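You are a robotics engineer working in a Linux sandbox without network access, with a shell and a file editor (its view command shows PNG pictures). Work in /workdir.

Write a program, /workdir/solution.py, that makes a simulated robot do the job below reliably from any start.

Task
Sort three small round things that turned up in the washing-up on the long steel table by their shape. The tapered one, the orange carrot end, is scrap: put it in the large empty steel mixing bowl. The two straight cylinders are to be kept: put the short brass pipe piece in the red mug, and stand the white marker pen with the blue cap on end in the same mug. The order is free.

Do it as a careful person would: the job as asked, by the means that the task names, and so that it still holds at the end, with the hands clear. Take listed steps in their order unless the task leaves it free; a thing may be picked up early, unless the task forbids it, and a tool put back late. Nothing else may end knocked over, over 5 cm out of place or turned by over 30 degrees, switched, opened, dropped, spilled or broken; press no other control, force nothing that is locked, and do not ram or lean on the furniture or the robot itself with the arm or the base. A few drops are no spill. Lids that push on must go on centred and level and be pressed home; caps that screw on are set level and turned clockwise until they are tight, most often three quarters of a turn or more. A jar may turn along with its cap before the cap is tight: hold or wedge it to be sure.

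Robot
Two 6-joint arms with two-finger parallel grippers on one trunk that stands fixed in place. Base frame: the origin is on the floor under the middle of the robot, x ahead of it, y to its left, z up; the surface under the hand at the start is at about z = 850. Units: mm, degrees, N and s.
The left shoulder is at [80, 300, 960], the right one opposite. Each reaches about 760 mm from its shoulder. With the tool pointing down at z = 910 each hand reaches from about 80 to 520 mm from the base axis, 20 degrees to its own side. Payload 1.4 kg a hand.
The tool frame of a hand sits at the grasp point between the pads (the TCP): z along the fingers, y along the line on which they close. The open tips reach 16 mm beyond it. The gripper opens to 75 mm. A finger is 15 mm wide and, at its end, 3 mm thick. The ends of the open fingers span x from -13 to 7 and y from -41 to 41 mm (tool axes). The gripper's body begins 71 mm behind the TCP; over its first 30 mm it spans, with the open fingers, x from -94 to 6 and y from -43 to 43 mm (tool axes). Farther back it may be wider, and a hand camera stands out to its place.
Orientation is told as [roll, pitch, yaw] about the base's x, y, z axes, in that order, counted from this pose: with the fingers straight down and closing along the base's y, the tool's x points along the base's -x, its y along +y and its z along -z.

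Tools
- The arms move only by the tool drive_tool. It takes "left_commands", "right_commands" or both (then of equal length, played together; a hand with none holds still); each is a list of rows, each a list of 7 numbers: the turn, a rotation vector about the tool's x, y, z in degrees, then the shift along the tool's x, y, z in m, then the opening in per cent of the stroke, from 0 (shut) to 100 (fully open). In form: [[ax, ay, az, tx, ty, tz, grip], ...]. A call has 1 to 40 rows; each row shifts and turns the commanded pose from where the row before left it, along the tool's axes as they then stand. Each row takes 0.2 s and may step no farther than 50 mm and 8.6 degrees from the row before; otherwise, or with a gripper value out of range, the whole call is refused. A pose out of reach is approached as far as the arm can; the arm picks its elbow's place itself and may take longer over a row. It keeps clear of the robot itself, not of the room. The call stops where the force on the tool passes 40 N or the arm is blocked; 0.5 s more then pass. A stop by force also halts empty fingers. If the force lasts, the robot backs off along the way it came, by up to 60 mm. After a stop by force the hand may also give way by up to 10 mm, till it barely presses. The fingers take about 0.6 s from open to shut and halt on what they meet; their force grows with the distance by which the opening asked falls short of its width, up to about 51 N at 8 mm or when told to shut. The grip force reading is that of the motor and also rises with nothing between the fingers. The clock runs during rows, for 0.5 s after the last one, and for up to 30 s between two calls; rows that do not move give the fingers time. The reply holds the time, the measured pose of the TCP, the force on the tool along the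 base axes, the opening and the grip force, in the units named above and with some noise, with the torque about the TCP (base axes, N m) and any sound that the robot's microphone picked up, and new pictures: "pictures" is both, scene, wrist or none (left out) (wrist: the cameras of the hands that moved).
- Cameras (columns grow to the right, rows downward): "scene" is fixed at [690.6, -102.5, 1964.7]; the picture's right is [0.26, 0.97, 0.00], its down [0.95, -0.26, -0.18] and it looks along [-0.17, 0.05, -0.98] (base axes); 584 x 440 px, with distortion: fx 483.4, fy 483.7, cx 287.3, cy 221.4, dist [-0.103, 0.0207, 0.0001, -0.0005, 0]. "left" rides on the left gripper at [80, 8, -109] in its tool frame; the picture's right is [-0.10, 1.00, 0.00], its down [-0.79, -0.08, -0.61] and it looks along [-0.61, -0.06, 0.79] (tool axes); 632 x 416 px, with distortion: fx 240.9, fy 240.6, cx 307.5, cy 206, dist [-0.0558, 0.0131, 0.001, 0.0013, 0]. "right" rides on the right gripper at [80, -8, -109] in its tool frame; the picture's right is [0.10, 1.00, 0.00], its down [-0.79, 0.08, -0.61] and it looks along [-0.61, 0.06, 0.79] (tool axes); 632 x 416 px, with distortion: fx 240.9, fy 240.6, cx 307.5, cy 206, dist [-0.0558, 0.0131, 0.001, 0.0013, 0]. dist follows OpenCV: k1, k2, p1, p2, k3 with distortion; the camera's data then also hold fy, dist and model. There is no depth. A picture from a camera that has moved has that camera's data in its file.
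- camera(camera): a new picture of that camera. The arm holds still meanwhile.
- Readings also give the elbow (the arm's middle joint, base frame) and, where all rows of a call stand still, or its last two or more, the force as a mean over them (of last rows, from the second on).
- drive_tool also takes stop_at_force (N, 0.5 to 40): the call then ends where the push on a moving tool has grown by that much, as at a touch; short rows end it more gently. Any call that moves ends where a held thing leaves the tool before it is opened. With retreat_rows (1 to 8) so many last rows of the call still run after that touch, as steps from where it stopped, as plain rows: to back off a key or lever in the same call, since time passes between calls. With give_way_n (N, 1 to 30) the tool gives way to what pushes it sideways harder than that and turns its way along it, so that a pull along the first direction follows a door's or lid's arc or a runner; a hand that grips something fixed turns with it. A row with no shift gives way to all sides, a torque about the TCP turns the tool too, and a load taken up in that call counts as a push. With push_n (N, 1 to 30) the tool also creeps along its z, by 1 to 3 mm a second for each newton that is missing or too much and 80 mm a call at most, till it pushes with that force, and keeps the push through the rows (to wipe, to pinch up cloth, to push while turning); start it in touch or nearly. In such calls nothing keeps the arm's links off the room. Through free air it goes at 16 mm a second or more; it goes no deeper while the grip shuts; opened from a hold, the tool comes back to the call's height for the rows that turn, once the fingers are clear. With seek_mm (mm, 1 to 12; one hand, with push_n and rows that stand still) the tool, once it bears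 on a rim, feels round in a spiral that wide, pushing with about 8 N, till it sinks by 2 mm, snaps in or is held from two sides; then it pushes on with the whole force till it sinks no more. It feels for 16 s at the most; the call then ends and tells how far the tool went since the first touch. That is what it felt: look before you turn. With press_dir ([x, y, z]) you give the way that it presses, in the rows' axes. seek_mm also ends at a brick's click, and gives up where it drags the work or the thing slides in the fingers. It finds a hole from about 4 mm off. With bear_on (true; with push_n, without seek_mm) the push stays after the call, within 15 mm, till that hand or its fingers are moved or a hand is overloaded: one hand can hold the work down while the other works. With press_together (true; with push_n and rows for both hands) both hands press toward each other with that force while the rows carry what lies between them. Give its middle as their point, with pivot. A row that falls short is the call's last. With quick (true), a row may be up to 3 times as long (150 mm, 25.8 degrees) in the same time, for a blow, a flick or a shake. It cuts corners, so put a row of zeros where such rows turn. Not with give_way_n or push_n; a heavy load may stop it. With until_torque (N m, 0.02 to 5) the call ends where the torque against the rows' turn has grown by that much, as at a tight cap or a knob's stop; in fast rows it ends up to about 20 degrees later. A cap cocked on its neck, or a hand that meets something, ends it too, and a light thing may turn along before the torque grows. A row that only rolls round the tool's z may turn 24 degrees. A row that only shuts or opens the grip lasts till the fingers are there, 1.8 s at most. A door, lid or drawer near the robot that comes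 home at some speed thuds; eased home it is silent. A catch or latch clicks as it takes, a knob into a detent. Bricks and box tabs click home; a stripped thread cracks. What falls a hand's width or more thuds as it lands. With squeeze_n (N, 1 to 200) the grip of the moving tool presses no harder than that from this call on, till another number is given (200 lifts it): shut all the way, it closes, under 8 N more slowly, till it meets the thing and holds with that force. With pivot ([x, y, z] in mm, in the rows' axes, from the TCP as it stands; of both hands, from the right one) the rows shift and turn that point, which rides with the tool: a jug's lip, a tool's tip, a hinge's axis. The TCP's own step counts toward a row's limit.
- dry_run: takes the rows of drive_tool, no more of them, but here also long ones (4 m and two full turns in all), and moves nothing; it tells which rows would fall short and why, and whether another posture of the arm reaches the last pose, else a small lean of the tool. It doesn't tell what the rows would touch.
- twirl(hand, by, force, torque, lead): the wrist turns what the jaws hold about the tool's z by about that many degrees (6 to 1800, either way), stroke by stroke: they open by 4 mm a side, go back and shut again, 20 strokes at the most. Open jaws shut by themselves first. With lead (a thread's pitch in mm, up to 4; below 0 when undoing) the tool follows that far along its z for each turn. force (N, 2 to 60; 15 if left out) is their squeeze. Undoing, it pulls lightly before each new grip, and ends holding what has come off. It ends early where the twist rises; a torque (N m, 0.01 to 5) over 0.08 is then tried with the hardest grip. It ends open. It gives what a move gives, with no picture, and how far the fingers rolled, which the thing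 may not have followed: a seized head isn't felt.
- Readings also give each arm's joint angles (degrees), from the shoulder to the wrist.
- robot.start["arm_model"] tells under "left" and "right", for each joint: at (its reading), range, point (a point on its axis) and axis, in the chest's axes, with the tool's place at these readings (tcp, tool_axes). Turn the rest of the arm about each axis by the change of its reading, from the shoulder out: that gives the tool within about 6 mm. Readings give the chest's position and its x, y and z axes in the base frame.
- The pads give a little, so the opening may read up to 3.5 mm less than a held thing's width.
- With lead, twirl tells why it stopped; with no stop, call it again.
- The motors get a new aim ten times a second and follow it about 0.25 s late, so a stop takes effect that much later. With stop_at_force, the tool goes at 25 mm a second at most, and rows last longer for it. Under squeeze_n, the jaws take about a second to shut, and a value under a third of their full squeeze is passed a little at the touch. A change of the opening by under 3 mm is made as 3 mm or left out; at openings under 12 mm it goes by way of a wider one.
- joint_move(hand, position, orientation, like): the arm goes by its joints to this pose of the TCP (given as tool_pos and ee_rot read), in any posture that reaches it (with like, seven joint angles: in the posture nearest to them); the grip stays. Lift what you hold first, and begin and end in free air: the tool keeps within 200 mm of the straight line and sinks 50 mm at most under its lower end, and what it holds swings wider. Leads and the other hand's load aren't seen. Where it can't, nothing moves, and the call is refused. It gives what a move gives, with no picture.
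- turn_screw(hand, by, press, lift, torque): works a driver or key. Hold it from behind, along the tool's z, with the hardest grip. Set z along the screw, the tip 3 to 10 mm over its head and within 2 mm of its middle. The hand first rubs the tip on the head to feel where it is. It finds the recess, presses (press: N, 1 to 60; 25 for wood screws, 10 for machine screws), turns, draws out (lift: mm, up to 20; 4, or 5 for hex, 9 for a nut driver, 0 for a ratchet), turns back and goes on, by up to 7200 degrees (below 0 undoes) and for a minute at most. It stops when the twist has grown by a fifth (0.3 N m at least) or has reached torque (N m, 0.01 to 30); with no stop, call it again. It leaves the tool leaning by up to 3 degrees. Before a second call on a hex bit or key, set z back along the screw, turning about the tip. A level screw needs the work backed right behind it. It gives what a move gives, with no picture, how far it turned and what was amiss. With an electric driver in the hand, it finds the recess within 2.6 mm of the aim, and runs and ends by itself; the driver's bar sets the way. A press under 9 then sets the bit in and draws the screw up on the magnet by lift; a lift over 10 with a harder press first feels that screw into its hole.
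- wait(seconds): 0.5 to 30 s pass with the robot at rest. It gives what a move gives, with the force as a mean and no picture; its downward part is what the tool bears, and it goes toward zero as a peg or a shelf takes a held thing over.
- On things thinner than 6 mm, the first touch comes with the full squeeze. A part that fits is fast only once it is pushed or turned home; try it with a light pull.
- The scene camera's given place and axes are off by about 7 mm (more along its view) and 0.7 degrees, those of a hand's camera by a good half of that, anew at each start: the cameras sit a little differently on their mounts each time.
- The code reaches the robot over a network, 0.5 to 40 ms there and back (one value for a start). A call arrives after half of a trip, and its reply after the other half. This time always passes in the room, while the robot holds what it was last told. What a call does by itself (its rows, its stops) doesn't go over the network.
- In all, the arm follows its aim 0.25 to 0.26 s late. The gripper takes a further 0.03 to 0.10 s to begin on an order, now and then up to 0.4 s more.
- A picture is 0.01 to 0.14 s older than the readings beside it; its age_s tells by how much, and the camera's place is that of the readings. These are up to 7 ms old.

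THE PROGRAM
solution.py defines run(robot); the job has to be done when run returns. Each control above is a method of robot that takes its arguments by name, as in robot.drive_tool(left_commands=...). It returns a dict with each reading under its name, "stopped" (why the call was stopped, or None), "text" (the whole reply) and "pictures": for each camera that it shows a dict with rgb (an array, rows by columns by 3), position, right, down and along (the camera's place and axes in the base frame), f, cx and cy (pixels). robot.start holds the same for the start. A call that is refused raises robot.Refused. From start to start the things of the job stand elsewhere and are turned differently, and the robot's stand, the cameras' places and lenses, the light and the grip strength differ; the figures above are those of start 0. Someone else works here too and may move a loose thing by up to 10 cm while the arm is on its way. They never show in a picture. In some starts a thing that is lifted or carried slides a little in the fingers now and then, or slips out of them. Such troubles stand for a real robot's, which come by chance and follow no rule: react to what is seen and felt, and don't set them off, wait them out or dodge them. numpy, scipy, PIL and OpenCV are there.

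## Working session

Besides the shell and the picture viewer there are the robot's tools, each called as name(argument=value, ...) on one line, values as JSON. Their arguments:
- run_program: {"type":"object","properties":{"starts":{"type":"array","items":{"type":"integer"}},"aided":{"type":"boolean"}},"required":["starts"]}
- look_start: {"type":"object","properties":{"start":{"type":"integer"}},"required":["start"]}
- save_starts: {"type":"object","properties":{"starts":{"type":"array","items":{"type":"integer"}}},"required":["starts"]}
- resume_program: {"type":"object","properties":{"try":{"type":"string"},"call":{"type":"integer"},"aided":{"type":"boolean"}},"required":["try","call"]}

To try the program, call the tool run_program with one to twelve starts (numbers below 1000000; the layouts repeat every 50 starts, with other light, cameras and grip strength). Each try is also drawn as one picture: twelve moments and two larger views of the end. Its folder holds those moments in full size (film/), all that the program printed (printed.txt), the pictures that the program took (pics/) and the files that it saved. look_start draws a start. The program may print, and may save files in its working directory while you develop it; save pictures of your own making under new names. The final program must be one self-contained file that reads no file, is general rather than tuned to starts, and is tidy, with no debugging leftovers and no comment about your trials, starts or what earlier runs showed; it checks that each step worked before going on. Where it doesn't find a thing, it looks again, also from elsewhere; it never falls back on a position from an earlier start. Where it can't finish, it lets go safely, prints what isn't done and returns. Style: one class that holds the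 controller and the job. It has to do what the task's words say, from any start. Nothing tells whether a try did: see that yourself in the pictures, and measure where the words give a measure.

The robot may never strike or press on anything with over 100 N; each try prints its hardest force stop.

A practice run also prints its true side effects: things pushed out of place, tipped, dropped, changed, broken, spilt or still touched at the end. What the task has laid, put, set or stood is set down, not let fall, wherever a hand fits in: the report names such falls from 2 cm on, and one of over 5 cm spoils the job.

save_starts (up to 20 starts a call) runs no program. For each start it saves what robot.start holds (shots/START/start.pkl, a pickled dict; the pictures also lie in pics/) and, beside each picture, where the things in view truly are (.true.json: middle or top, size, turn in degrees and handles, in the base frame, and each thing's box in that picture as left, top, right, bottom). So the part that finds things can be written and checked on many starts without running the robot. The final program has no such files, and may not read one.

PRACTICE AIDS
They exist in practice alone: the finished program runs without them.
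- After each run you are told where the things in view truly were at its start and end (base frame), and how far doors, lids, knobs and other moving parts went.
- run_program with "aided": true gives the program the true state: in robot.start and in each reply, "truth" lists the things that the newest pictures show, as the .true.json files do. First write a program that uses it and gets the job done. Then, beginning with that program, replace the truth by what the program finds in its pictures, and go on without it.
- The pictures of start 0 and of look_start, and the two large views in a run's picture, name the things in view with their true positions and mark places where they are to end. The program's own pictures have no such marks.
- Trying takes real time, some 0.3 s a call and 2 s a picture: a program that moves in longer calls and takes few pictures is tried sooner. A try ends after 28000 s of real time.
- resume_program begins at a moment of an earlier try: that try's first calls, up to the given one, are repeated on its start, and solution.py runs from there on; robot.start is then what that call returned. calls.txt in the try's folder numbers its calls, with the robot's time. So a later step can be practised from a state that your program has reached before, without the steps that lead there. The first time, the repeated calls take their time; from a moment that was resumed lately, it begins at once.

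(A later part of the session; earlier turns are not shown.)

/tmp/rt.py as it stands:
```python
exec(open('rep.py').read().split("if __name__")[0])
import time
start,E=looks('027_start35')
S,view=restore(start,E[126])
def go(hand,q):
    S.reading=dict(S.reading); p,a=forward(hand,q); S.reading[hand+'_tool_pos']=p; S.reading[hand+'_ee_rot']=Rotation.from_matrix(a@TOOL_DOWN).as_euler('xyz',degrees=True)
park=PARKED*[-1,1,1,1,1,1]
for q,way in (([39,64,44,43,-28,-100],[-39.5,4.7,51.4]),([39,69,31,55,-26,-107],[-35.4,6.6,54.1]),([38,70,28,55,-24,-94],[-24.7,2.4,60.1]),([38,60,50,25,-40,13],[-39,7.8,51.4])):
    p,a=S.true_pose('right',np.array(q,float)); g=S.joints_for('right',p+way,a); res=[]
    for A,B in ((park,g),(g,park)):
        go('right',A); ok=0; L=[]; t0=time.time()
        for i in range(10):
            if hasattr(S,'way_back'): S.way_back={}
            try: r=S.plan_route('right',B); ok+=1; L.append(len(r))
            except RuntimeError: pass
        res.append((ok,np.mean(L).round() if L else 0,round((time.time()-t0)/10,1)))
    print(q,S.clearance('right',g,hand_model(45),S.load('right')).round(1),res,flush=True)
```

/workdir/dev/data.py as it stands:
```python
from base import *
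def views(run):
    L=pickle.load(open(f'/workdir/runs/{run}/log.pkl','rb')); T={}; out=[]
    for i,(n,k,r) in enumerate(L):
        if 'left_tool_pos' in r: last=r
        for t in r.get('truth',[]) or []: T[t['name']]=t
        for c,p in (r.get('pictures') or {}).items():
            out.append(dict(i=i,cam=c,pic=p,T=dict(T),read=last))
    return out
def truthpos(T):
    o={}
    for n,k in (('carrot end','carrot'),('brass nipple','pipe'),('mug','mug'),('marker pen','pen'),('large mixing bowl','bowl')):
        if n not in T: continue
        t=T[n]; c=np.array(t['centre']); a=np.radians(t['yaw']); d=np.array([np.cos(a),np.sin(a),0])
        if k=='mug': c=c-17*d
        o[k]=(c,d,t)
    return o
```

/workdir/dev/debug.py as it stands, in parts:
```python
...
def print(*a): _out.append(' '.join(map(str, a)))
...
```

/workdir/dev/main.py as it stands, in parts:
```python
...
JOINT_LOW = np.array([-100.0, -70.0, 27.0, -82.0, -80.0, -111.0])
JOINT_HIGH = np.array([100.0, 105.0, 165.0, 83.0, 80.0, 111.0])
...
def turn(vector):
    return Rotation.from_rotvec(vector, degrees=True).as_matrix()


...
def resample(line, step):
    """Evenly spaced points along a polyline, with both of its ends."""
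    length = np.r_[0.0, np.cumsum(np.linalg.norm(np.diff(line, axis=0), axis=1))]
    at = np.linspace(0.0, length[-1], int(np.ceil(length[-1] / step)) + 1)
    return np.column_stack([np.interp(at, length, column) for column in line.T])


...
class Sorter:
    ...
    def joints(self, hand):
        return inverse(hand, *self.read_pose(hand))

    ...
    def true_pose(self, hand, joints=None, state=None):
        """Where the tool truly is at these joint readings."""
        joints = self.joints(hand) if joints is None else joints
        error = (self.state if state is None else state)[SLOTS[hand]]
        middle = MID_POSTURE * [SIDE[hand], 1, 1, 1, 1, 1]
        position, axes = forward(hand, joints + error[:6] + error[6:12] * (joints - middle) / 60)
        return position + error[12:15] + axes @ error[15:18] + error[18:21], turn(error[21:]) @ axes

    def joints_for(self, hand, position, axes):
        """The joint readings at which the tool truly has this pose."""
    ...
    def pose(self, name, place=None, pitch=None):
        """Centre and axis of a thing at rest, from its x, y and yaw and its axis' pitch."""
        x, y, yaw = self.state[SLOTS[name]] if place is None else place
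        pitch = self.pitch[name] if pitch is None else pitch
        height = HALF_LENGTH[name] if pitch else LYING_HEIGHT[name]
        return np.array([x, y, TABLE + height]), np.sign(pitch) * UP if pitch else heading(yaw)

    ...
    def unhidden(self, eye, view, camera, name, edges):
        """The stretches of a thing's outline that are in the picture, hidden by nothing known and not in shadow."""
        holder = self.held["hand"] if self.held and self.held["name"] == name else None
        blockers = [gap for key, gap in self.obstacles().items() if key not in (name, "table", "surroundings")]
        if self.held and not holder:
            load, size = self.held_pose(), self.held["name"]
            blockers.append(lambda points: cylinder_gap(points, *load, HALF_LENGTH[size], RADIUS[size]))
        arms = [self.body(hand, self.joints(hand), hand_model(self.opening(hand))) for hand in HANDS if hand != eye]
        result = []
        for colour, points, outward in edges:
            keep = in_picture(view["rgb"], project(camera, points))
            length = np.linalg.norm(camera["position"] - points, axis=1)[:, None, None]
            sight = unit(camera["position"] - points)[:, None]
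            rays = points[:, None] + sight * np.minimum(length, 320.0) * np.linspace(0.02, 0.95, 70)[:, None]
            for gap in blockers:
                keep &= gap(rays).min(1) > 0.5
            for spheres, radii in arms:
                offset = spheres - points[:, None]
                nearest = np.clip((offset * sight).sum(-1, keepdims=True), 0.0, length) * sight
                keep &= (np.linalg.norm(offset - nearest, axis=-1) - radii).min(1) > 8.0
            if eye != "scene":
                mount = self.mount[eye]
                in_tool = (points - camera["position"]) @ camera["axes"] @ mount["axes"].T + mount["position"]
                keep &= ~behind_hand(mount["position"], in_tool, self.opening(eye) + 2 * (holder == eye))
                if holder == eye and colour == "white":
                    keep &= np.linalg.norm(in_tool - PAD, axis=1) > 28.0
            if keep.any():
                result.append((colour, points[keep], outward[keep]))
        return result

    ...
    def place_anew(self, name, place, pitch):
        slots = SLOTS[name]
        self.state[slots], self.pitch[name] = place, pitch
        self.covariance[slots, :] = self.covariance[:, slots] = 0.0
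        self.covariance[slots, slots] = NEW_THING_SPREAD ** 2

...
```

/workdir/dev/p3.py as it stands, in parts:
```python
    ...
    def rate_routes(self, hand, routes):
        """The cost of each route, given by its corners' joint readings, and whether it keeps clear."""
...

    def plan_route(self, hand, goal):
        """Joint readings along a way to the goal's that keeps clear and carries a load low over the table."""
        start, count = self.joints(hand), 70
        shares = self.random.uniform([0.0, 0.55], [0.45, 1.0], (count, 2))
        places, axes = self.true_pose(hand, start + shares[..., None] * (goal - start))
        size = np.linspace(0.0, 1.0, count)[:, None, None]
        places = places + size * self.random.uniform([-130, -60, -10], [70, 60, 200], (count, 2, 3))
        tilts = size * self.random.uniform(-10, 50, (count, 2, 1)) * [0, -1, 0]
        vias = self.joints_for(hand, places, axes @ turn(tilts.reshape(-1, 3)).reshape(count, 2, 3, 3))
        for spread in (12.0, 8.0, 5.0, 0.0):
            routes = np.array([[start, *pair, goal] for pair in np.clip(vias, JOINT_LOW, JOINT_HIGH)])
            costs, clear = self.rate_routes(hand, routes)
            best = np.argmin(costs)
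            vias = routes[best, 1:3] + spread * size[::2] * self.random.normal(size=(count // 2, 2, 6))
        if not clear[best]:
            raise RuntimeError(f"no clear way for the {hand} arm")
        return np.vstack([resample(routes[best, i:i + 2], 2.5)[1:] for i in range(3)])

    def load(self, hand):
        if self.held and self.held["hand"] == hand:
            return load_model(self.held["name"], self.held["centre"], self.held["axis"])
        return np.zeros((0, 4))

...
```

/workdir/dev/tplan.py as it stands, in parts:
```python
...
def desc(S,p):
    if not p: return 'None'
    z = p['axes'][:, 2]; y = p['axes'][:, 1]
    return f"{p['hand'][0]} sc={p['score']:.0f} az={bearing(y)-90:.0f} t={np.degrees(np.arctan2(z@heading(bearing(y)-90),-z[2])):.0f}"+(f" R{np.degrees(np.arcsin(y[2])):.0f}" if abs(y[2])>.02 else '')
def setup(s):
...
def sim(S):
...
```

```bash
cd /workdir/dev && python3 - <<'EOF'
def sub(f,a,b):
    s=open(f).read(); assert s.count(a)==1,(f,a,s.count(a)); open(f,'w').write(s.replace(a,b))
s=open('p3.py').read()
a=s.index('    def plan_route(self, hand, goal):'); b=s.index('    def load(self, hand):')
s=s[:a]+'''    def plan_route(self, hand, goal):
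        """Joint readings along a way to the goal's that keeps clear and carries a load low over the table."""
        start, count = self.joints(hand), 70
        size = np.linspace(0.0, 1.0, count)[:, None, None]
        for _ in range(6):
            shares = self.random.uniform([0.0, 0.55], [0.45, 1.0], (count, 2))
            places, axes = self.true_pose(hand, start + shares[..., None] * (goal - start))
            places = places + size * self.random.uniform([-130, -60, -10], [70, 60, 200], (count, 2, 3))
            tilts = size * self.random.uniform(-10, 50, (count, 2, 1)) * [0, -1, 0]
            vias = self.joints_for(hand, places, axes @ turn(tilts.reshape(-1, 3)).reshape(count, 2, 3, 3))
            for spread in (12.0, 8.0, 5.0, 0.0):
                routes = np.array([[start, *pair, goal] for pair in np.clip(vias, JOINT_LOW, JOINT_HIGH)])
                costs, clear = self.rate_routes(hand, routes)
                best = np.argmin(costs)
                vias = routes[best, 1:3] + spread * size[::2] * self.random.normal(size=(count // 2, 2, 6))
            if clear[best]:
                return np.vstack([resample(routes[best, i:i + 2], 2.5)[1:] for i in range(3)])
        raise RuntimeError(f"no clear way for the {hand} arm")

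'''+s[b:]
open('p3.py','w').write(s)
sub('p2.py','''            rays = points[:, None] + sight * np.minimum(length, 320.0) * np.linspace(0.02, 0.95, 70)[:, None]
            for gap in blockers:
                keep &= gap(rays).min(1) > 0.5
''','''            along = np.minimum(length, 320.0) * np.linspace(0.02, 0.95, 70)[:, None]
            doubt = 0.5 + (0.0 if eye == "scene" else 0.04) * along[..., 0]
            for gap in blockers:
                keep &= (gap(points[:, None] + sight * along) > doubt).all(1)
''')
EOF
cp main.py /tmp/main_before.py; ./build.sh; PYTHONPATH=.:$PYTHONPATH python3 /tmp/rt.py; python3 rep.py 027_start35 111 116 134 139 
(python3 tall.py 0 024,027 > /tmp/a0.txt &  python3 tall.py 1 024,027 > /tmp/a1.txt; wait); cat /tmp/a0.txt /tmp/a1.txt
```

```text
1747 ../solution.py
[39, 64, 44, 43, -28, -100] 8.1 [(10, np.float64(92.0), 0.5), (10, np.float64(97.0), 0.5)]
[39, 69, 31, 55, -26, -107] 11.5 [(10, np.float64(92.0), 0.5), (10, np.float64(98.0), 0.5)]
[38, 70, 28, 55, -24, -94] 3.8 [(10, np.float64(96.0), 0.6), (10, np.float64(96.0), 0.6)]
[38, 60, 50, 25, -40, 13] 11.2 [(10, np.float64(82.0), 0.5), (10, np.float64(82.0), 0.5)]
111 ({'carrot'}, set(), set()) None
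116 ({'carrot'}, set(), set()) None
134 ({'carrot'}, set(), set()) None
139 ({'carrot'}, set(), set()) None
024_start62 looks 31
024_start64 looks 33
024_start67 looks 30
024_start69 0 scene WRONG carrot [21.6 12.4  0. ] pre None
024_start69 0 scene WRONG pen [19.8 14.5  1. ] pre None
024_start69 0 scene WRONG pipe [20.2 13.   0. ] pre None
024_start69 0 scene WRONG mug [18.9 12.8  0. ] pre 22.950467175082917
024_start69 21 scene WRONG carrot [21.5 11.9  0. ] pre 24.750462047779735
024_start69 21 scene WRONG pen [19.9 14.4  1. ] pre 24.62664510537497
024_start69 21 scene WRONG pipe [20.  12.6  0. ] pre 23.796862721598817
024_start69 21 scene WRONG mug [18.9 12.6  0. ] pre 22.782588347562566
024_start69 looks 36
024_start72 97 scene GONE pen pre 3.0 [600. 300. 859.]
024_start72 looks 35
024_start74 looks 31
027_start135 0 scene WRONG pen [ -4.8 -24.    1. ] pre None
027_start135 looks 34
027_start85 0 scene MISS pen pre -1 [493. 262. 859.]
027_start85 looks 45
024_start63 looks 43
024_start65 looks 37
024_start68 looks 37
024_start71 looks 31
024_start73 looks 30
024_start75 looks 30
027_start35 looks 50
```

```bash
cd /workdir/dev && cat > /tmp/sd.py <<'EOF'
exec(open('tplan.py').read().split("if __name__")[0])
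for sb in (0,4,4,4):
    S=setup(16); S.place_anew('pen',np.array([614.,276,-50]),0); S.setbacks=sb; S.random=np.random.default_rng(np.random.randint(99))
    try: print(sim(S))
    except TypeError:
        import traceback; tb=sys.exc_info()[2]
        while tb.tb_next: tb=tb.tb_next
        L=tb.tb_frame.f_locals; print('ERR',L['line'],L['n'],desc(S,L['p']),L['p']['goal'],L['p']['hold'], S.pose('mug')[0],S.bowl)
EOF
PYTHONPATH=.:$PYTHONPATH python3 /tmp/sd.py
```

```text
 | carrot r sc=31 az=-6 t=42 y0.0 / sc=15 az=-6 t=42 4s | pipe l sc=1 az=-78 t=54 y0.0 / sc=-14 az=-24 t=64 fall=43 2s | W[ 506. -212. 1110.] az=50 m=22 | pen l sc=16 az=-240 t=-18 y0.0 / sc=16 az=-24 t=72 1s
 | carrot r sc=49 az=24 t=36 y0.0 / sc=20 az=6 t=36 3s | pipe l sc=15 az=-6 t=54 y0.0 / sc=-7 az=-30 t=64 fall=43 2s | W[ 473. -178. 1110.] az=40 m=34 | pen l sc=16 az=-240 t=-18 y0.0 / sc=24 az=-30 t=72 0s
 | carrot r sc=51 az=30 t=48 y0.0 / sc=23 az=0 t=30 3s | pipe l sc=14 az=6 t=42 y0.0 / sc=-12 az=-36 t=64 fall=46 2s | W[ 455. -273. 1110.] az=50 m=25 | pen l sc=27 az=-240 t=-18 y0.0 / sc=24 az=-30 t=72 0s
 | carrot r sc=47 az=-12 t=42 y0.0 / sc=23 az=-30 t=48 3s | pipe l sc=15 az=48 t=48 y0.0 / sc=-13 az=-42 t=64 fall=44 2s | W[ 473. -178. 1110.] az=40 m=34 | pen l sc=25 az=-240 t=-18 y0.0 / sc=23 az=-12 t=72 0s
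```

run_program(starts=[81,82,83,84,86,87,88,89,78,79,133,136], aided=true)

```text
start 81: the program ran to its end; ended at 470 s after 215 calls; force stops 0; side effects: none; picture: runs/028_start81/film.png
truly, at the start (base frame, mm): carrot end middle [543.0, -8.0, 867.0], turned 75.0 degrees; large mixing bowl middle [558.0, -275.0, 908.0], turned -90.0 degrees; brass nipple middle [639.0, 14.0, 870.0], turned -60.0 degrees; mug middle [605.0, 126.0, 896.0], turned -93.0 degrees; marker pen middle [643.0, 302.0, 859.0], turned -53.0 degrees; stemmed glass middle [715.0, -455.0, 918.0], turned -90.0 degrees; brass stand middle [762.0, -195.0, 970.0], turned -82.0 degrees; long tongs middle [494.0, -627.0, 863.0], turned -77.0 degrees; teaspoon middle [815.0, -341.0, 971.0], turned -86.0 degrees; table spoon middle [820.0, -305.0, 1000.0], turned -110.0 degrees; serving spoon middle [687.0, -549.0, 1004.0], turned 99.0 degrees; table fork middle [820.0, -316.0, 986.0], turned -96.0 degrees; tongs arm middle [543.0, -640.0, 860.0], turned to -0.0 degrees (shut 0.0, open 14.0); serving spoon middle [650.0, -572.0, 993.0], turned 136.0 degrees; table fork middle [811.0, -352.0, 1004.0], turned -68.0 degrees; griddle turner middle [573.0, -645.0, 996.0], turned -75.0 degrees
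truly, at the end (base frame, mm): carrot end middle [554.0, -277.0, 871.0], turned 32.0 degrees; large mixing bowl middle [558.0, -275.0, 908.0], turned -90.0 degrees; brass nipple middle [687.0, 83.0, 870.0], turned -59.0 degrees; mug middle [605.0, 125.0, 896.0], turned -94.0 degrees; marker pen middle [596.0, 139.0, 919.0], turned -14.0 degrees; sanitiser spray trigger middle [513.0, 620.0, 1075.0], turned to -0.0 degrees (shut 0.0, open 20.0); griddle turner middle [573.0, -645.0, 996.0], turned -75.0 degrees; serving spoon middle [634.0, -607.0, 1000.0], turned 119.0 degrees; sanitiser spray middle [550.0, 620.0, 985.0], turned 0.0 degrees; serving spoon middle [650.0, -572.0, 993.0], turned 136.0 degrees; serving spoon middle [658.0, -634.0, 997.0], turned 92.0 degrees; serving spoon middle [687.0, -549.0, 1004.0], turned 99.0 degrees; long tongs middle [494.0, -627.0, 863.0], turned -77.0 degrees; tongs arm middle [543.0, -640.0, 860.0], turned to -0.0 degrees (shut 0.0, open 14.0); serving spoon middle [699.0, -575.0, 983.0], turned 75.0 degrees; serving spoon middle [685.0, -657.0, 1000.0], turned -66.0 degrees
truly, parts that move: tongs arm turns from 0 (shut) to 14 (open) degrees: -0 at the start, -0 to -0 on the way, -0 at the end; sanitiser spray trigger turns from 0 (shut) to 20 (open) degrees: -0 at the start, -0 to -0 on the way, -0 at the end
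['Setback: the pipe has moved', 'Setback: no way found to take what is left', 'Setback: no way found to take what is left', 'Setback: no way found to take what is left', 'Setback: no way found to take what is left', 'Setback: no way found to take what is left', 'Setback: no way found to take what is left', 'Setback: no way found to take what is left', 'Setback: no way found to take what is left', 'Setback: no way found to take what is left', 'Setback: no way found to take what is left', 'Setback: no way found to take what is left', 'Setback: no way found to take what is left', 'Setback: no way found to take what is left', 'Setback: no way found to take what is left', 'Setback: no way found to take what is left', 'Setback: no way found to take what is left', 'Setback: no way found to take what is left', 'Setback: no way found to take what is left', 'Setback: no way found to take what is left', 'Setback: no way found to take what is left', 'Not done: the pipe is not in the mug.']

start 82: the program ran to its end; ended at 365 s after 176 calls; force stops 0; side effects: none; picture: runs/028_start82/film.png
truly, at the start (base frame, mm): carrot end middle [462.0, 20.0, 867.0], turned -134.0 degrees; large mixing bowl middle [558.0, -225.0, 908.0], turned -90.0 degrees; brass nipple middle [538.0, 159.0, 870.0], turned -177.0 degrees; mug middle [632.0, 101.0, 896.0], turned 63.0 degrees; marker pen middle [561.0, 252.0, 859.0], turned -135.0 degrees; long tongs middle [494.0, -577.0, 863.0], turned -77.0 degrees; tongs arm middle [543.0, -590.0, 860.0], turned to -0.0 degrees (shut 0.0, open 14.0); griddle turner middle [573.0, -595.0, 996.0], turned -75.0 degrees; sanitiser spray middle [550.0, 670.0, 985.0], turned 0.0 degrees; serving spoon middle [650.0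, -522.0, 993.0], turned 136.0 degrees; serving spoon middle [634.0, -557.0, 1000.0], turned 119.0 degrees; stemmed glass middle [715.0, -405.0, 918.0], turned -90.0 degrees; serving spoon middle [687.0, -499.0, 1004.0], turned 99.0 degrees; tall steel pot middle [691.0, -549.0, 950.0], turned -90.0 degrees; serving spoon middle [658.0, -584.0, 997.0], turned 92.0 degrees
truly, at the end (base frame, mm): carrot end middle [555.0, -222.0, 871.0], turned -148.0 degrees; large mixing bowl middle [558.0, -225.0, 908.0], turned -90.0 degrees; brass nipple middle [556.0, 94.0, 877.0], turned -82.0 degrees; mug middle [558.0, 102.0, 896.0], turned 62.0 degrees; marker pen middle [540.0, 71.0, 924.0], turned 13.0 degrees; griddle turner middle [573.0, -595.0, 996.0], turned -75.0 degrees; serving spoon middle [634.0, -557.0, 1000.0], turned 119.0 degrees; serving spoon middle [650.0, -522.0, 993.0], turned 136.0 degrees; sanitiser spray middle [550.0, 670.0, 985.0], turned 0.0 degrees; serving spoon middle [658.0, -584.0, 997.0], turned 92.0 degrees; long tongs middle [494.0, -577.0, 863.0], turned -77.0 degrees; serving spoon middle [687.0, -499.0, 1004.0], turned 99.0 degrees; serving spoon middle [685.0, -607.0, 1000.0], turned -66.0 degrees; tongs arm middle [543.0, -590.0, 860.0], turned to -0.0 degrees (shut 0.0, open 14.0); serving spoon middle [699.0, -525.0, 983.0], turned 75.0 degrees; serving spoon middle [722.0, -594.0, 996.0], turned -10.0 degrees
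truly, parts that move: tongs arm turns from 0 (shut) to 14 (open) degrees: -0 at the start, -0 to -0 on the way, -0 at the end; sanitiser spray trigger turns from 0 (shut) to 20 (open) degrees: -0 at the start, -0 to -0 on the way, -0 at the end
[]

start 83: the program ran to its end; ended at 366 s after 174 calls; force stops 0; side effects: none; picture: runs/028_start83/film.png
truly, at the start (base frame, mm): carrot end middle [540.0, -106.0, 867.0], turned -83.0 degrees; large mixing bowl middle [558.0, -325.0, 908.0], turned -90.0 degrees; brass nipple middle [488.0, -91.0, 870.0], turned -10.0 degrees; mug middle [618.0, 44.0, 896.0], turned -176.0 degrees; marker pen middle [559.0, 181.0, 859.0], turned 49.0 degrees; brass stand middle [762.0, -245.0, 970.0], turned -82.0 degrees; stemmed glass middle [715.0, -505.0, 918.0], turned -90.0 degrees; sanitiser spray middle [550.0, 570.0, 985.0], turned 0.0 degrees; table spoon middle [820.0, -355.0, 1000.0], turned -110.0 degrees; table fork middle [820.0, -366.0, 986.0], turned -96.0 degrees; table fork middle [811.0, -402.0, 1004.0], turned -68.0 degrees; table spoon middle [827.0, -398.0, 959.0], turned -65.0 degrees; serving spoon middle [687.0, -599.0, 1004.0], turned 99.0 degrees; teaspoon middle [829.0, -411.0, 990.0], turned -63.0 degrees; teaspoon middle [847.0, -378.0, 1005.0], turned 86.0 degrees; table spoon middle [868.0, -378.0, 995.0], turned 122.0 degrees
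truly, at the end (base frame, mm): carrot end middle [559.0, -321.0, 871.0], turned -87.0 degrees; large mixing bowl middle [558.0, -325.0, 908.0], turned -90.0 degrees; brass nipple middle [646.0, 41.0, 877.0], turned 47.0 degrees; mug middle [618.0, 44.0, 896.0], turned -176.0 degrees; marker pen middle [619.0, 52.0, 924.0], turned 144.0 degrees; sanitiser spray middle [550.0, 570.0, 985.0], turned 0.0 degrees; griddle turner middle [573.0, -695.0, 996.0], turned -75.0 degrees; serving spoon middle [634.0, -657.0, 1000.0], turned 119.0 degrees; serving spoon middle [650.0, -622.0, 993.0], turned 136.0 degrees; serving spoon middle [687.0, -599.0, 1004.0], turned 99.0 degrees; serving spoon middle [658.0, -684.0, 997.0], turned 92.0 degrees; long tongs middle [494.0, -677.0, 863.0], turned -77.0 degrees; serving spoon middle [699.0, -625.0, 983.0], turned 75.0 degrees; tongs arm middle [543.0, -690.0, 860.0], turned to -0.0 degrees (shut 0.0, open 14.0); serving spoon middle [685.0, -707.0, 1000.0], turned -65.0 degrees; tall steel pot middle [691.0, -649.0, 950.0], turned -90.0 degrees
truly, parts that move: tongs arm turns from 0 (shut) to 14 (open) degrees: -0 at the start, -0 to -0 on the way, -0 at the end; sanitiser spray trigger turns from 0 (shut) to 20 (open) degrees: -0 at the start, -0 to -0 on the way, -0 at the end
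[]

start 84: the program ran to its end; ended at 595 s after 300 calls; force stops 0; side effects: none; picture: runs/028_start84/film.png
truly, at the start (base frame, mm): carrot end middle [577.0, 22.0, 867.0], turned -116.0 degrees; large mixing bowl middle [608.0, -275.0, 908.0], turned -90.0 degrees; brass nipple middle [578.0, 115.0, 870.0], turned -173.0 degrees; mug middle [695.0, 41.0, 896.0], turned -83.0 degrees; marker pen middle [659.0, 241.0, 859.0], turned -88.0 degrees; sanitiser spray middle [600.0, 620.0, 985.0], turned 0.0 degrees; long tongs middle [544.0, -627.0, 863.0], turned -77.0 degrees; tongs arm middle [593.0, -640.0, 860.0], turned to -0.0 degrees (shut 0.0, open 14.0)
truly, at the end (base frame, mm): carrot end middle [659.0, -293.0, 871.0], turned -164.0 degrees; large mixing bowl middle [608.0, -275.0, 908.0], turned -90.0 degrees; brass nipple middle [707.0, 49.0, 877.0], turned 149.0 degrees; mug middle [701.0, 38.0, 896.0], turned -86.0 degrees; marker pen middle [679.0, 50.0, 923.0], turned -102.0 degrees; griddle turner middle [623.0, -645.0, 996.0], turned -75.0 degrees; serving spoon middle [684.0, -607.0, 1000.0], turned 119.0 degrees; serving spoon middle [700.0, -572.0, 993.0], turned 136.0 degrees; long tongs middle [544.0, -627.0, 863.0], turned -77.0 degrees; serving spoon middle [708.0, -634.0, 997.0], turned 92.0 degrees; serving spoon middle [737.0, -549.0, 1004.0], turned 99.0 degrees; tongs arm middle [593.0, -640.0, 860.0], turned to -0.0 degrees (shut 0.0, open 14.0); serving spoon middle [749.0, -575.0, 983.0], turned 75.0 degrees; serving spoon middle [735.0, -657.0, 1000.0], turned -66.0 degrees; serving spoon middle [772.0, -644.0, 996.0], turned -10.0 degrees; tall steel pot middle [741.0, -599.0, 950.0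], turned -90.0 degrees
truly, parts that move: tongs arm turns from 0 (shut) to 14 (open) degrees: -0 at the start, -0 to -0 on the way, -0 at the end; sanitiser spray trigger turns from 0 (shut) to 20 (open) degrees: -0 at the start, -0 to -0 on the way, -0 at the end
['Setback: the pipe has moved', 'Setback: the left hand is held up', 'Setback: the left hand is held up']

start 86: the program ran to its end; ended at 367 s after 174 calls; force stops 0; side effects: none; picture: runs/028_start86/film.png
truly, at the start (base frame, mm): carrot end middle [505.0, 3.0, 867.0], turned 32.0 degrees; large mixing bowl middle [558.0, -225.0, 908.0], turned -90.0 degrees; brass nipple middle [501.0, 57.0, 870.0], turned -173.0 degrees; mug middle [625.0, 48.0, 896.0], turned -100.0 degrees; marker pen middle [587.0, 295.0, 859.0], turned 96.0 degrees; long tongs middle [494.0, -577.0, 863.0], turned -77.0 degrees; tongs arm middle [543.0, -590.0, 860.0], turned to -0.0 degrees (shut 0.0, open 14.0); griddle turner middle [573.0, -595.0, 996.0], turned -75.0 degrees; sanitiser spray middle [550.0, 670.0, 985.0], turned 0.0 degrees; serving spoon middle [650.0, -522.0, 993.0], turned 136.0 degrees; serving spoon middle [634.0, -557.0, 1000.0], turned 119.0 degrees; sanitiser spray trigger middle [513.0, 670.0, 1075.0], turned to -0.0 degrees (shut 0.0, open 20.0); stemmed glass middle [715.0, -405.0, 918.0], turned -90.0 degrees; serving spoon middle [687.0, -499.0, 1004.0], turned 99.0 degrees; tall steel pot middle [691.0, -549.0, 950.0], turned -90.0 degrees; serving spoon middle [658.0, -584.0, 997.0], turned 92.0 degrees
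truly, at the end (base frame, mm): carrot end middle [559.0, -221.0, 871.0], turned 19.0 degrees; large mixing bowl middle [558.0, -225.0, 908.0], turned -90.0 degrees; brass nipple middle [633.0, 67.0, 877.0], turned -131.0 degrees; mug middle [625.0, 48.0, 896.0], turned -100.0 degrees; marker pen middle [609.0, 61.0, 924.0], turned 166.0 degrees; sanitiser spray trigger middle [513.0, 670.0, 1075.0], turned to -0.0 degrees (shut 0.0, open 20.0); griddle turner middle [573.0, -595.0, 996.0], turned -75.0 degrees; serving spoon middle [634.0, -557.0, 1000.0], turned 119.0 degrees; serving spoon middle [650.0, -522.0, 993.0], turned 136.0 degrees; sanitiser spray middle [550.0, 670.0, 985.0], turned 0.0 degrees; serving spoon middle [658.0, -584.0, 997.0], turned 92.0 degrees; long tongs middle [494.0, -577.0, 863.0], turned -77.0 degrees; serving spoon middle [687.0, -499.0, 1004.0], turned 99.0 degrees; tongs arm middle [543.0, -590.0, 860.0], turned to -0.0 degrees (shut 0.0, open 14.0); serving spoon middle [685.0, -607.0, 1000.0], turned -66.0 degrees; serving spoon middle [699.0, -525.0, 983.0], turned 75.0 degrees
truly, parts that move: tongs arm turns from 0 (shut) to 14 (open) degrees: -0 at the start, -0 to -0 on the way, -0 at the end; sanitiser spray trigger turns from 0 (shut) to 20 (open) degrees: -0 at the start, -0 to -0 on the way, -0 at the end
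[]

start 87: the program ran to its end; ended at 366 s after 170 calls; force stops 0; side effects: none; picture: runs/028_start87/film.png
truly, at the start (base frame, mm): carrot end middle [520.0, -79.0, 867.0], turned 163.0 degrees; large mixing bowl middle [558.0, -325.0, 908.0], turned -90.0 degrees; brass nipple middle [461.0, 76.0, 870.0], turned 13.0 degrees; mug middle [585.0, 27.0, 896.0], turned -158.0 degrees; marker pen middle [548.0, 229.0, 859.0], turned -108.0 degrees; brass stand middle [762.0, -245.0, 970.0], turned -82.0 degrees; stemmed glass middle [715.0, -505.0, 918.0], turned -90.0 degrees; sanitiser spray middle [550.0, 570.0, 985.0], turned 0.0 degrees; table spoon middle [820.0, -355.0, 1000.0], turned -110.0 degrees; sanitiser spray trigger middle [513.0, 570.0, 1075.0], turned to -0.0 degrees (shut 0.0, open 20.0); table fork middle [820.0, -366.0, 986.0], turned -96.0 degrees; teaspoon middle [815.0, -391.0, 971.0], turned -86.0 degrees; table fork middle [811.0, -402.0, 1004.0], turned -68.0 degrees; table spoon middle [827.0, -398.0, 959.0], turned -65.0 degrees; serving spoon middle [687.0, -599.0, 1004.0], turned 99.0 degrees; teaspoon middle [829.0, -411.0, 990.0], turned -63.0 degrees
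truly, at the end (base frame, mm): carrot end middle [607.0, -310.0, 871.0], turned -143.0 degrees; large mixing bowl middle [558.0, -325.0, 908.0], turned -90.0 degrees; brass nipple middle [613.0, 23.0, 877.0], turned 50.0 degrees; mug middle [585.0, 26.0, 896.0], turned -158.0 degrees; marker pen middle [580.0, 39.0, 924.0], turned -170.0 degrees; sanitiser spray trigger middle [513.0, 570.0, 1075.0], turned to -0.0 degrees (shut 0.0, open 20.0); sanitiser spray middle [550.0, 570.0, 985.0], turned 0.0 degrees; griddle turner middle [573.0, -695.0, 996.0], turned -75.0 degrees; serving spoon middle [634.0, -657.0, 1000.0], turned 119.0 degrees; serving spoon middle [650.0, -622.0, 993.0], turned 136.0 degrees; serving spoon middle [687.0, -599.0, 1004.0], turned 99.0 degrees; serving spoon middle [658.0, -684.0, 997.0], turned 92.0 degrees; long tongs middle [494.0, -677.0, 863.0], turned -77.0 degrees; serving spoon middle [699.0, -625.0, 983.0], turned 75.0 degrees; tongs arm middle [543.0, -690.0, 860.0], turned to -0.0 degrees (shut 0.0, open 14.0); serving spoon middle [685.0, -707.0, 1000.0], turned -66.0 degrees
truly, parts that move: sanitiser spray trigger turns from 0 (shut) to 20 (open) degrees: -0 at the start, -0 to -0 on the way, -0 at the end; tongs arm turns from 0 (shut) to 14 (open) degrees: -0 at the start, -0 to -0 on the way, -0 at the end
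[]

start 88: the program ran to its end; ended at 546 s after 246 calls; force stops 0; side effects: none; picture: runs/028_start88/film.png
truly, at the start (base frame, mm): carrot end middle [523.0, -25.0, 867.0], turned -11.0 degrees; large mixing bowl middle [608.0, -275.0, 908.0], turned -90.0 degrees; brass nipple middle [557.0, 118.0, 870.0], turned -147.0 degrees; mug middle [640.0, 14.0, 896.0], turned -87.0 degrees; marker pen middle [635.0, 209.0, 859.0], turned 82.0 degrees; sanitiser spray middle [600.0, 620.0, 985.0], turned 0.0 degrees; long tongs middle [544.0, -627.0, 863.0], turned -77.0 degrees; tongs arm middle [593.0, -640.0, 860.0], turned to -0.0 degrees (shut 0.0, open 14.0)
truly, at the end (base frame, mm): carrot end middle [656.0, -282.0, 871.0], turned -16.0 degrees; large mixing bowl middle [608.0, -275.0, 908.0], turned -90.0 degrees; brass nipple middle [643.0, 28.0, 877.0], turned 161.0 degrees; mug middle [632.0, 16.0, 896.0], turned -89.0 degrees; marker pen middle [614.0, 37.0, 924.0], turned 161.0 degrees; sanitiser spray middle [600.0, 620.0, 985.0], turned 0.0 degrees; griddle turner middle [623.0, -645.0, 996.0], turned -75.0 degrees; serving spoon middle [684.0, -607.0, 1000.0], turned 119.0 degrees; serving spoon middle [700.0, -572.0, 993.0], turned 136.0 degrees; long tongs middle [544.0, -627.0, 863.0], turned -77.0 degrees; serving spoon middle [708.0, -634.0, 997.0], turned 92.0 degrees; serving spoon middle [737.0, -549.0, 1004.0], turned 99.0 degrees; tongs arm middle [593.0, -640.0, 860.0], turned to -0.0 degrees (shut 0.0, open 14.0); serving spoon middle [749.0, -575.0, 983.0], turned 75.0 degrees; serving spoon middle [735.0, -657.0, 1000.0], turned -65.0 degrees; serving spoon middle [772.0, -644.0, 996.0], turned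 -10.0 degrees
truly, parts that move: tongs arm turns from 0 (shut) to 14 (open) degrees: -0 at the start, -0 to -0 on the way, -0 at the end; sanitiser spray trigger turns from 0 (shut) to 20 (open) degrees: -0 at the start, -0 to -0 on the way, -0 at the end
['Setback: the pipe has moved', 'Setback: the pen is not where it was']

start 89: the program ran to its end; ended at 435 s after 215 calls; force stops 0; side effects: none; picture: runs/028_start89/film.png
truly, at the start (base frame, mm): carrot end middle [543.0, -33.0, 867.0], turned -153.0 degrees; large mixing bowl middle [558.0, -275.0, 908.0], turned -90.0 degrees; brass nipple middle [477.0, -32.0, 870.0], turned -36.0 degrees; mug middle [628.0, -10.0, 896.0], turned -87.0 degrees; marker pen middle [539.0, 131.0, 859.0], turned -35.0 degrees; stemmed glass middle [715.0, -455.0, 918.0], turned -90.0 degrees; brass stand middle [762.0, -195.0, 970.0], turned -82.0 degrees; teaspoon middle [815.0, -341.0, 971.0], turned -86.0 degrees; long tongs middle [494.0, -627.0, 863.0], turned -77.0 degrees; table spoon middle [820.0, -305.0, 1000.0], turned -110.0 degrees; serving spoon middle [687.0, -549.0, 1004.0], turned 99.0 degrees; table fork middle [820.0, -316.0, 986.0], turned -96.0 degrees; serving spoon middle [650.0, -572.0, 993.0], turned 136.0 degrees; tongs arm middle [543.0, -640.0, 860.0], turned to -0.0 degrees (shut 0.0, open 14.0); table fork middle [811.0, -352.0, 1004.0], turned -68.0 degrees; griddle turner middle [573.0, -645.0, 996.0], turned -75.0 degrees
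truly, at the end (base frame, mm): carrot end middle [608.0, -290.0, 871.0], turned -176.0 degrees; large mixing bowl middle [558.0, -275.0, 908.0], turned -90.0 degrees; brass nipple middle [639.0, 1.0, 877.0], turned 0.0 degrees; mug middle [627.0, -8.0, 896.0], turned -87.0 degrees; marker pen middle [615.0, 24.0, 924.0], turned -31.0 degrees; sanitiser spray middle [550.0, 620.0, 985.0], turned 0.0 degrees; griddle turner middle [573.0, -645.0, 996.0], turned -75.0 degrees; serving spoon middle [634.0, -607.0, 1000.0], turned 119.0 degrees; serving spoon middle [650.0, -572.0, 993.0], turned 136.0 degrees; serving spoon middle [658.0, -634.0, 997.0], turned 92.0 degrees; serving spoon middle [687.0, -549.0, 1004.0], turned 99.0 degrees; long tongs middle [494.0, -627.0, 863.0], turned -77.0 degrees; serving spoon middle [699.0, -575.0, 983.0], turned 75.0 degrees; tongs arm middle [543.0, -640.0, 860.0], turned to -0.0 degrees (shut 0.0, open 14.0); serving spoon middle [685.0, -657.0, 1000.0], turned -66.0 degrees; serving spoon middle [722.0, -644.0, 996.0], turned -10.0 degrees
truly, parts that move: tongs arm turns from 0 (shut) to 14 (open) degrees: -0 at the start, -0 to -0 on the way, -0 at the end; sanitiser spray trigger turns from 0 (shut) to 20 (open) degrees: -0 at the start, -0 to -0 on the way, -0 at the end
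[]

start 78: the program ran to its end; ended at 464 s after 215 calls; force stops 0; side effects: none; picture: runs/028_start78/film.png
truly, at the start (base frame, mm): carrot end middle [526.0, 34.0, 867.0], turned 112.0 degrees; large mixing bowl middle [558.0, -275.0, 908.0], turned -90.0 degrees; brass nipple middle [564.0, 103.0, 870.0], turned -30.0 degrees; mug middle [630.0, 2.0, 896.0], turned 74.0 degrees; marker pen middle [602.0, 312.0, 859.0], turned -112.0 degrees; stemmed glass middle [715.0, -455.0, 918.0], turned -90.0 degrees; brass stand middle [762.0, -195.0, 970.0], turned -82.0 degrees; teaspoon middle [815.0, -341.0, 971.0], turned -86.0 degrees; long tongs middle [494.0, -627.0, 863.0], turned -77.0 degrees; table spoon middle [820.0, -305.0, 1000.0], turned -110.0 degrees; serving spoon middle [687.0, -549.0, 1004.0], turned 99.0 degrees; table fork middle [820.0, -316.0, 986.0], turned -96.0 degrees; serving spoon middle [650.0, -572.0, 993.0], turned 136.0 degrees; tongs arm middle [543.0, -640.0, 860.0], turned to -0.0 degrees (shut 0.0, open 14.0); table fork middle [811.0, -352.0, 1004.0], turned -68.0 degrees; table spoon middle [827.0, -348.0, 959.0], turned -65.0 degrees
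truly, at the end (base frame, mm): carrot end middle [607.0, -292.0, 871.0], turned 94.0 degrees; large mixing bowl middle [558.0, -275.0, 908.0], turned -90.0 degrees; brass nipple middle [639.0, -21.0, 877.0], turned -12.0 degrees; mug middle [628.0, 2.0, 896.0], turned 74.0 degrees; marker pen middle [604.0, -19.0, 924.0], turned 167.0 degrees; griddle turner middle [573.0, -645.0, 996.0], turned -75.0 degrees; sanitiser spray middle [550.0, 620.0, 985.0], turned 0.0 degrees; serving spoon middle [634.0, -607.0, 1000.0], turned 119.0 degrees; serving spoon middle [650.0, -572.0, 993.0], turned 136.0 degrees; serving spoon middle [658.0, -634.0, 997.0], turned 92.0 degrees; serving spoon middle [687.0, -549.0, 1004.0], turned 99.0 degrees; long tongs middle [494.0, -627.0, 863.0], turned -77.0 degrees; serving spoon middle [699.0, -575.0, 983.0], turned 75.0 degrees; tongs arm middle [543.0, -640.0, 860.0], turned to -0.0 degrees (shut 0.0, open 14.0); serving spoon middle [685.0, -657.0, 1000.0], turned -65.0 degrees; serving spoon middle [722.0, -644.0, 996.0], turned -10.0 degrees
truly, parts that move: tongs arm turns from 0 (shut) to 14 (open) degrees: -0 at the start, -0 to -0 on the way, -0 at the end; sanitiser spray trigger turns from 0 (shut) to 20 (open) degrees: -0 at the start, -0 to -0 on the way, -0 at the end
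[]

start 79: the program ran to its end; ended at 539 s after 241 calls; force stops 0; side effects: none; picture: runs/028_start79/film.png
truly, at the start (base frame, mm): carrot end middle [524.0, -29.0, 867.0], turned 29.0 degrees; large mixing bowl middle [558.0, -275.0, 908.0], turned -90.0 degrees; brass nipple middle [609.0, 135.0, 870.0], turned -99.0 degrees; mug middle [619.0, -5.0, 896.0], turned -99.0 degrees; marker pen middle [542.0, 252.0, 859.0], turned 124.0 degrees; stemmed glass middle [715.0, -455.0, 918.0], turned -90.0 degrees; brass stand middle [762.0, -195.0, 970.0], turned -82.0 degrees; long tongs middle [494.0, -627.0, 863.0], turned -77.0 degrees; teaspoon middle [815.0, -341.0, 971.0], turned -86.0 degrees; serving spoon middle [687.0, -549.0, 1004.0], turned 99.0 degrees; table spoon middle [820.0, -305.0, 1000.0], turned -110.0 degrees; table fork middle [820.0, -316.0, 986.0], turned -96.0 degrees; tongs arm middle [543.0, -640.0, 860.0], turned to -0.0 degrees (shut 0.0, open 14.0); serving spoon middle [650.0, -572.0, 993.0], turned 136.0 degrees; table fork middle [811.0, -352.0, 1004.0], turned -68.0 degrees; griddle turner middle [573.0, -645.0, 996.0], turned -75.0 degrees
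truly, at the end (base frame, mm): carrot end middle [603.0, -294.0, 871.0], turned 36.0 degrees; large mixing bowl middle [558.0, -275.0, 908.0], turned -90.0 degrees; brass nipple middle [628.0, 0.0, 877.0], turned 85.0 degrees; mug middle [618.0, -3.0, 896.0], turned -98.0 degrees; marker pen middle [613.0, 0.0, 919.0], turned 112.0 degrees; griddle turner middle [573.0, -645.0, 996.0], turned -75.0 degrees; serving spoon middle [634.0, -607.0, 1000.0], turned 119.0 degrees; sanitiser spray middle [550.0, 620.0, 985.0], turned 0.0 degrees; serving spoon middle [650.0, -572.0, 993.0], turned 136.0 degrees; serving spoon middle [658.0, -634.0, 997.0], turned 92.0 degrees; serving spoon middle [687.0, -549.0, 1004.0], turned 99.0 degrees; long tongs middle [494.0, -627.0, 863.0], turned -77.0 degrees; tongs arm middle [543.0, -640.0, 860.0], turned to -0.0 degrees (shut 0.0, open 14.0); serving spoon middle [699.0, -575.0, 983.0], turned 75.0 degrees; serving spoon middle [685.0, -657.0, 1000.0], turned -66.0 degrees; serving spoon middle [722.0, -644.0, 996.0], turned -10.0 degrees
truly, parts that move: tongs arm turns from 0 (shut) to 14 (open) degrees: -0 at the start, -0 to -0 on the way, -0 at the end; sanitiser spray trigger turns from 0 (shut) to 20 (open) degrees: -0 at the start, -0 to -0 on the way, -0 at the end
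['Setback: a move of the left arm ended early (stopped in row 4 (left hand): the held thing left the tool; the commanded pose is now the measured one)']

start 133: the program ran to its end; ended at 696 s after 293 calls; force stops 0; side effects: none; picture: runs/028_start133/film.png
truly, at the start (base frame, mm): carrot end middle [540.0, -106.0, 867.0], turned -83.0 degrees; large mixing bowl middle [558.0, -325.0, 908.0], turned -90.0 degrees; brass nipple middle [488.0, -91.0, 870.0], turned -10.0 degrees; mug middle [618.0, 44.0, 896.0], turned -176.0 degrees; marker pen middle [559.0, 181.0, 859.0], turned 49.0 degrees; brass stand middle [762.0, -245.0, 970.0], turned -82.0 degrees; stemmed glass middle [715.0, -505.0, 918.0], turned -90.0 degrees; sanitiser spray middle [550.0, 570.0, 985.0], turned 0.0 degrees; table spoon middle [820.0, -355.0, 1000.0], turned -110.0 degrees; table fork middle [820.0, -366.0, 986.0], turned -96.0 degrees; teaspoon middle [815.0, -391.0, 971.0], turned -86.0 degrees; sanitiser spray trigger middle [513.0, 570.0, 1075.0], turned to -0.0 degrees (shut 0.0, open 20.0); table fork middle [811.0, -402.0, 1004.0], turned -68.0 degrees; table spoon middle [827.0, -398.0, 959.0], turned -65.0 degrees; serving spoon middle [687.0, -599.0, 1004.0], turned 99.0 degrees; teaspoon middle [829.0, -411.0, 990.0], turned -63.0 degrees
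truly, at the end (base frame, mm): carrot end middle [585.0, -301.0, 870.0], turned 127.0 degrees; large mixing bowl middle [558.0, -325.0, 908.0], turned -90.0 degrees; brass nipple middle [489.0, -60.0, 870.0], turned -8.0 degrees; mug middle [618.0, 44.0, 896.0], turned -176.0 degrees; marker pen middle [559.0, 181.0, 859.0], turned 49.0 degrees; sanitiser spray trigger middle [513.0, 570.0, 1075.0], turned to -0.0 degrees (shut 0.0, open 20.0); sanitiser spray middle [550.0, 570.0, 985.0], turned 0.0 degrees; griddle turner middle [573.0, -695.0, 996.0], turned -75.0 degrees; serving spoon middle [634.0, -657.0, 1000.0], turned 119.0 degrees; serving spoon middle [650.0, -622.0, 993.0], turned 136.0 degrees; serving spoon middle [687.0, -599.0, 1004.0], turned 99.0 degrees; serving spoon middle [658.0, -684.0, 997.0], turned 92.0 degrees; long tongs middle [494.0, -677.0, 863.0], turned -77.0 degrees; serving spoon middle [699.0, -625.0, 983.0], turned 75.0 degrees; serving spoon middle [685.0, -707.0, 1000.0], turned -66.0 degrees; tall steel pot middle [691.0, -649.0, 950.0], turned -90.0 degrees
truly, parts that move: sanitiser spray trigger turns from 0 (shut) to 20 (open) degrees: -0 at the start, -0 to -0 on the way, -0 at the end
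['Setback: the right hand is held up', 'Setback: the right hand is held up', 'Setback: the right hand is held up', 'Setback: the right hand is held up', 'Setback: the right hand is held up', 'Setback: the right hand is held up', 'Setback: the right hand is held up', 'Setback: the right hand is held up', 'Setback: the right hand is held up']

start 136: the program ran to its end; ended at 360 s after 174 calls; force stops 0; side effects: none; picture: runs/028_start136/film.png
truly, at the start (base frame, mm): carrot end middle [505.0, 3.0, 867.0], turned 32.0 degrees; large mixing bowl middle [558.0, -225.0, 908.0], turned -90.0 degrees; brass nipple middle [501.0, 57.0, 870.0], turned -173.0 degrees; mug middle [625.0, 48.0, 896.0], turned -100.0 degrees; marker pen middle [587.0, 295.0, 859.0], turned 96.0 degrees; long tongs middle [494.0, -577.0, 863.0], turned -77.0 degrees; tongs arm middle [543.0, -590.0, 860.0], turned to -0.0 degrees (shut 0.0, open 14.0); griddle turner middle [573.0, -595.0, 996.0], turned -75.0 degrees; sanitiser spray middle [550.0, 670.0, 985.0], turned 0.0 degrees; serving spoon middle [650.0, -522.0, 993.0], turned 136.0 degrees; serving spoon middle [634.0, -557.0, 1000.0], turned 119.0 degrees; stemmed glass middle [715.0, -405.0, 918.0], turned -90.0 degrees; serving spoon middle [687.0, -499.0, 1004.0], turned 99.0 degrees; tall steel pot middle [691.0, -549.0, 950.0], turned -90.0 degrees; serving spoon middle [658.0, -584.0, 997.0], turned 92.0 degrees
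truly, at the end (base frame, mm): carrot end middle [556.0, -221.0, 871.0], turned 26.0 degrees; large mixing bowl middle [558.0, -225.0, 908.0], turned -90.0 degrees; brass nipple middle [642.0, 61.0, 877.0], turned -134.0 degrees; mug middle [626.0, 49.0, 896.0], turned -99.0 degrees; marker pen middle [609.0, 70.0, 924.0], turned -133.0 degrees; griddle turner middle [573.0, -595.0, 996.0], turned -75.0 degrees; serving spoon middle [634.0, -557.0, 1000.0], turned 119.0 degrees; serving spoon middle [650.0, -522.0, 993.0], turned 136.0 degrees; sanitiser spray middle [550.0, 670.0, 985.0], turned 0.0 degrees; serving spoon middle [658.0, -584.0, 997.0], turned 92.0 degrees; long tongs middle [494.0, -577.0, 863.0], turned -77.0 degrees; serving spoon middle [687.0, -499.0, 1004.0], turned 99.0 degrees; tongs arm middle [543.0, -590.0, 860.0], turned to -0.0 degrees (shut 0.0, open 14.0); serving spoon middle [685.0, -607.0, 1000.0], turned -66.0 degrees; serving spoon middle [699.0, -525.0, 983.0], turned 75.0 degrees; table fork middle [567.0, -815.0, 970.0], turned 103.0 degrees
truly, parts that move: tongs arm turns from 0 (shut) to 14 (open) degrees: -0 at the start, -0 to -0 on the way, -0 at the end; sanitiser spray trigger turns from 0 (shut) to 20 (open) degrees: -0 at the start, -0 to -0 on the way, -0 at the end
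[]
```

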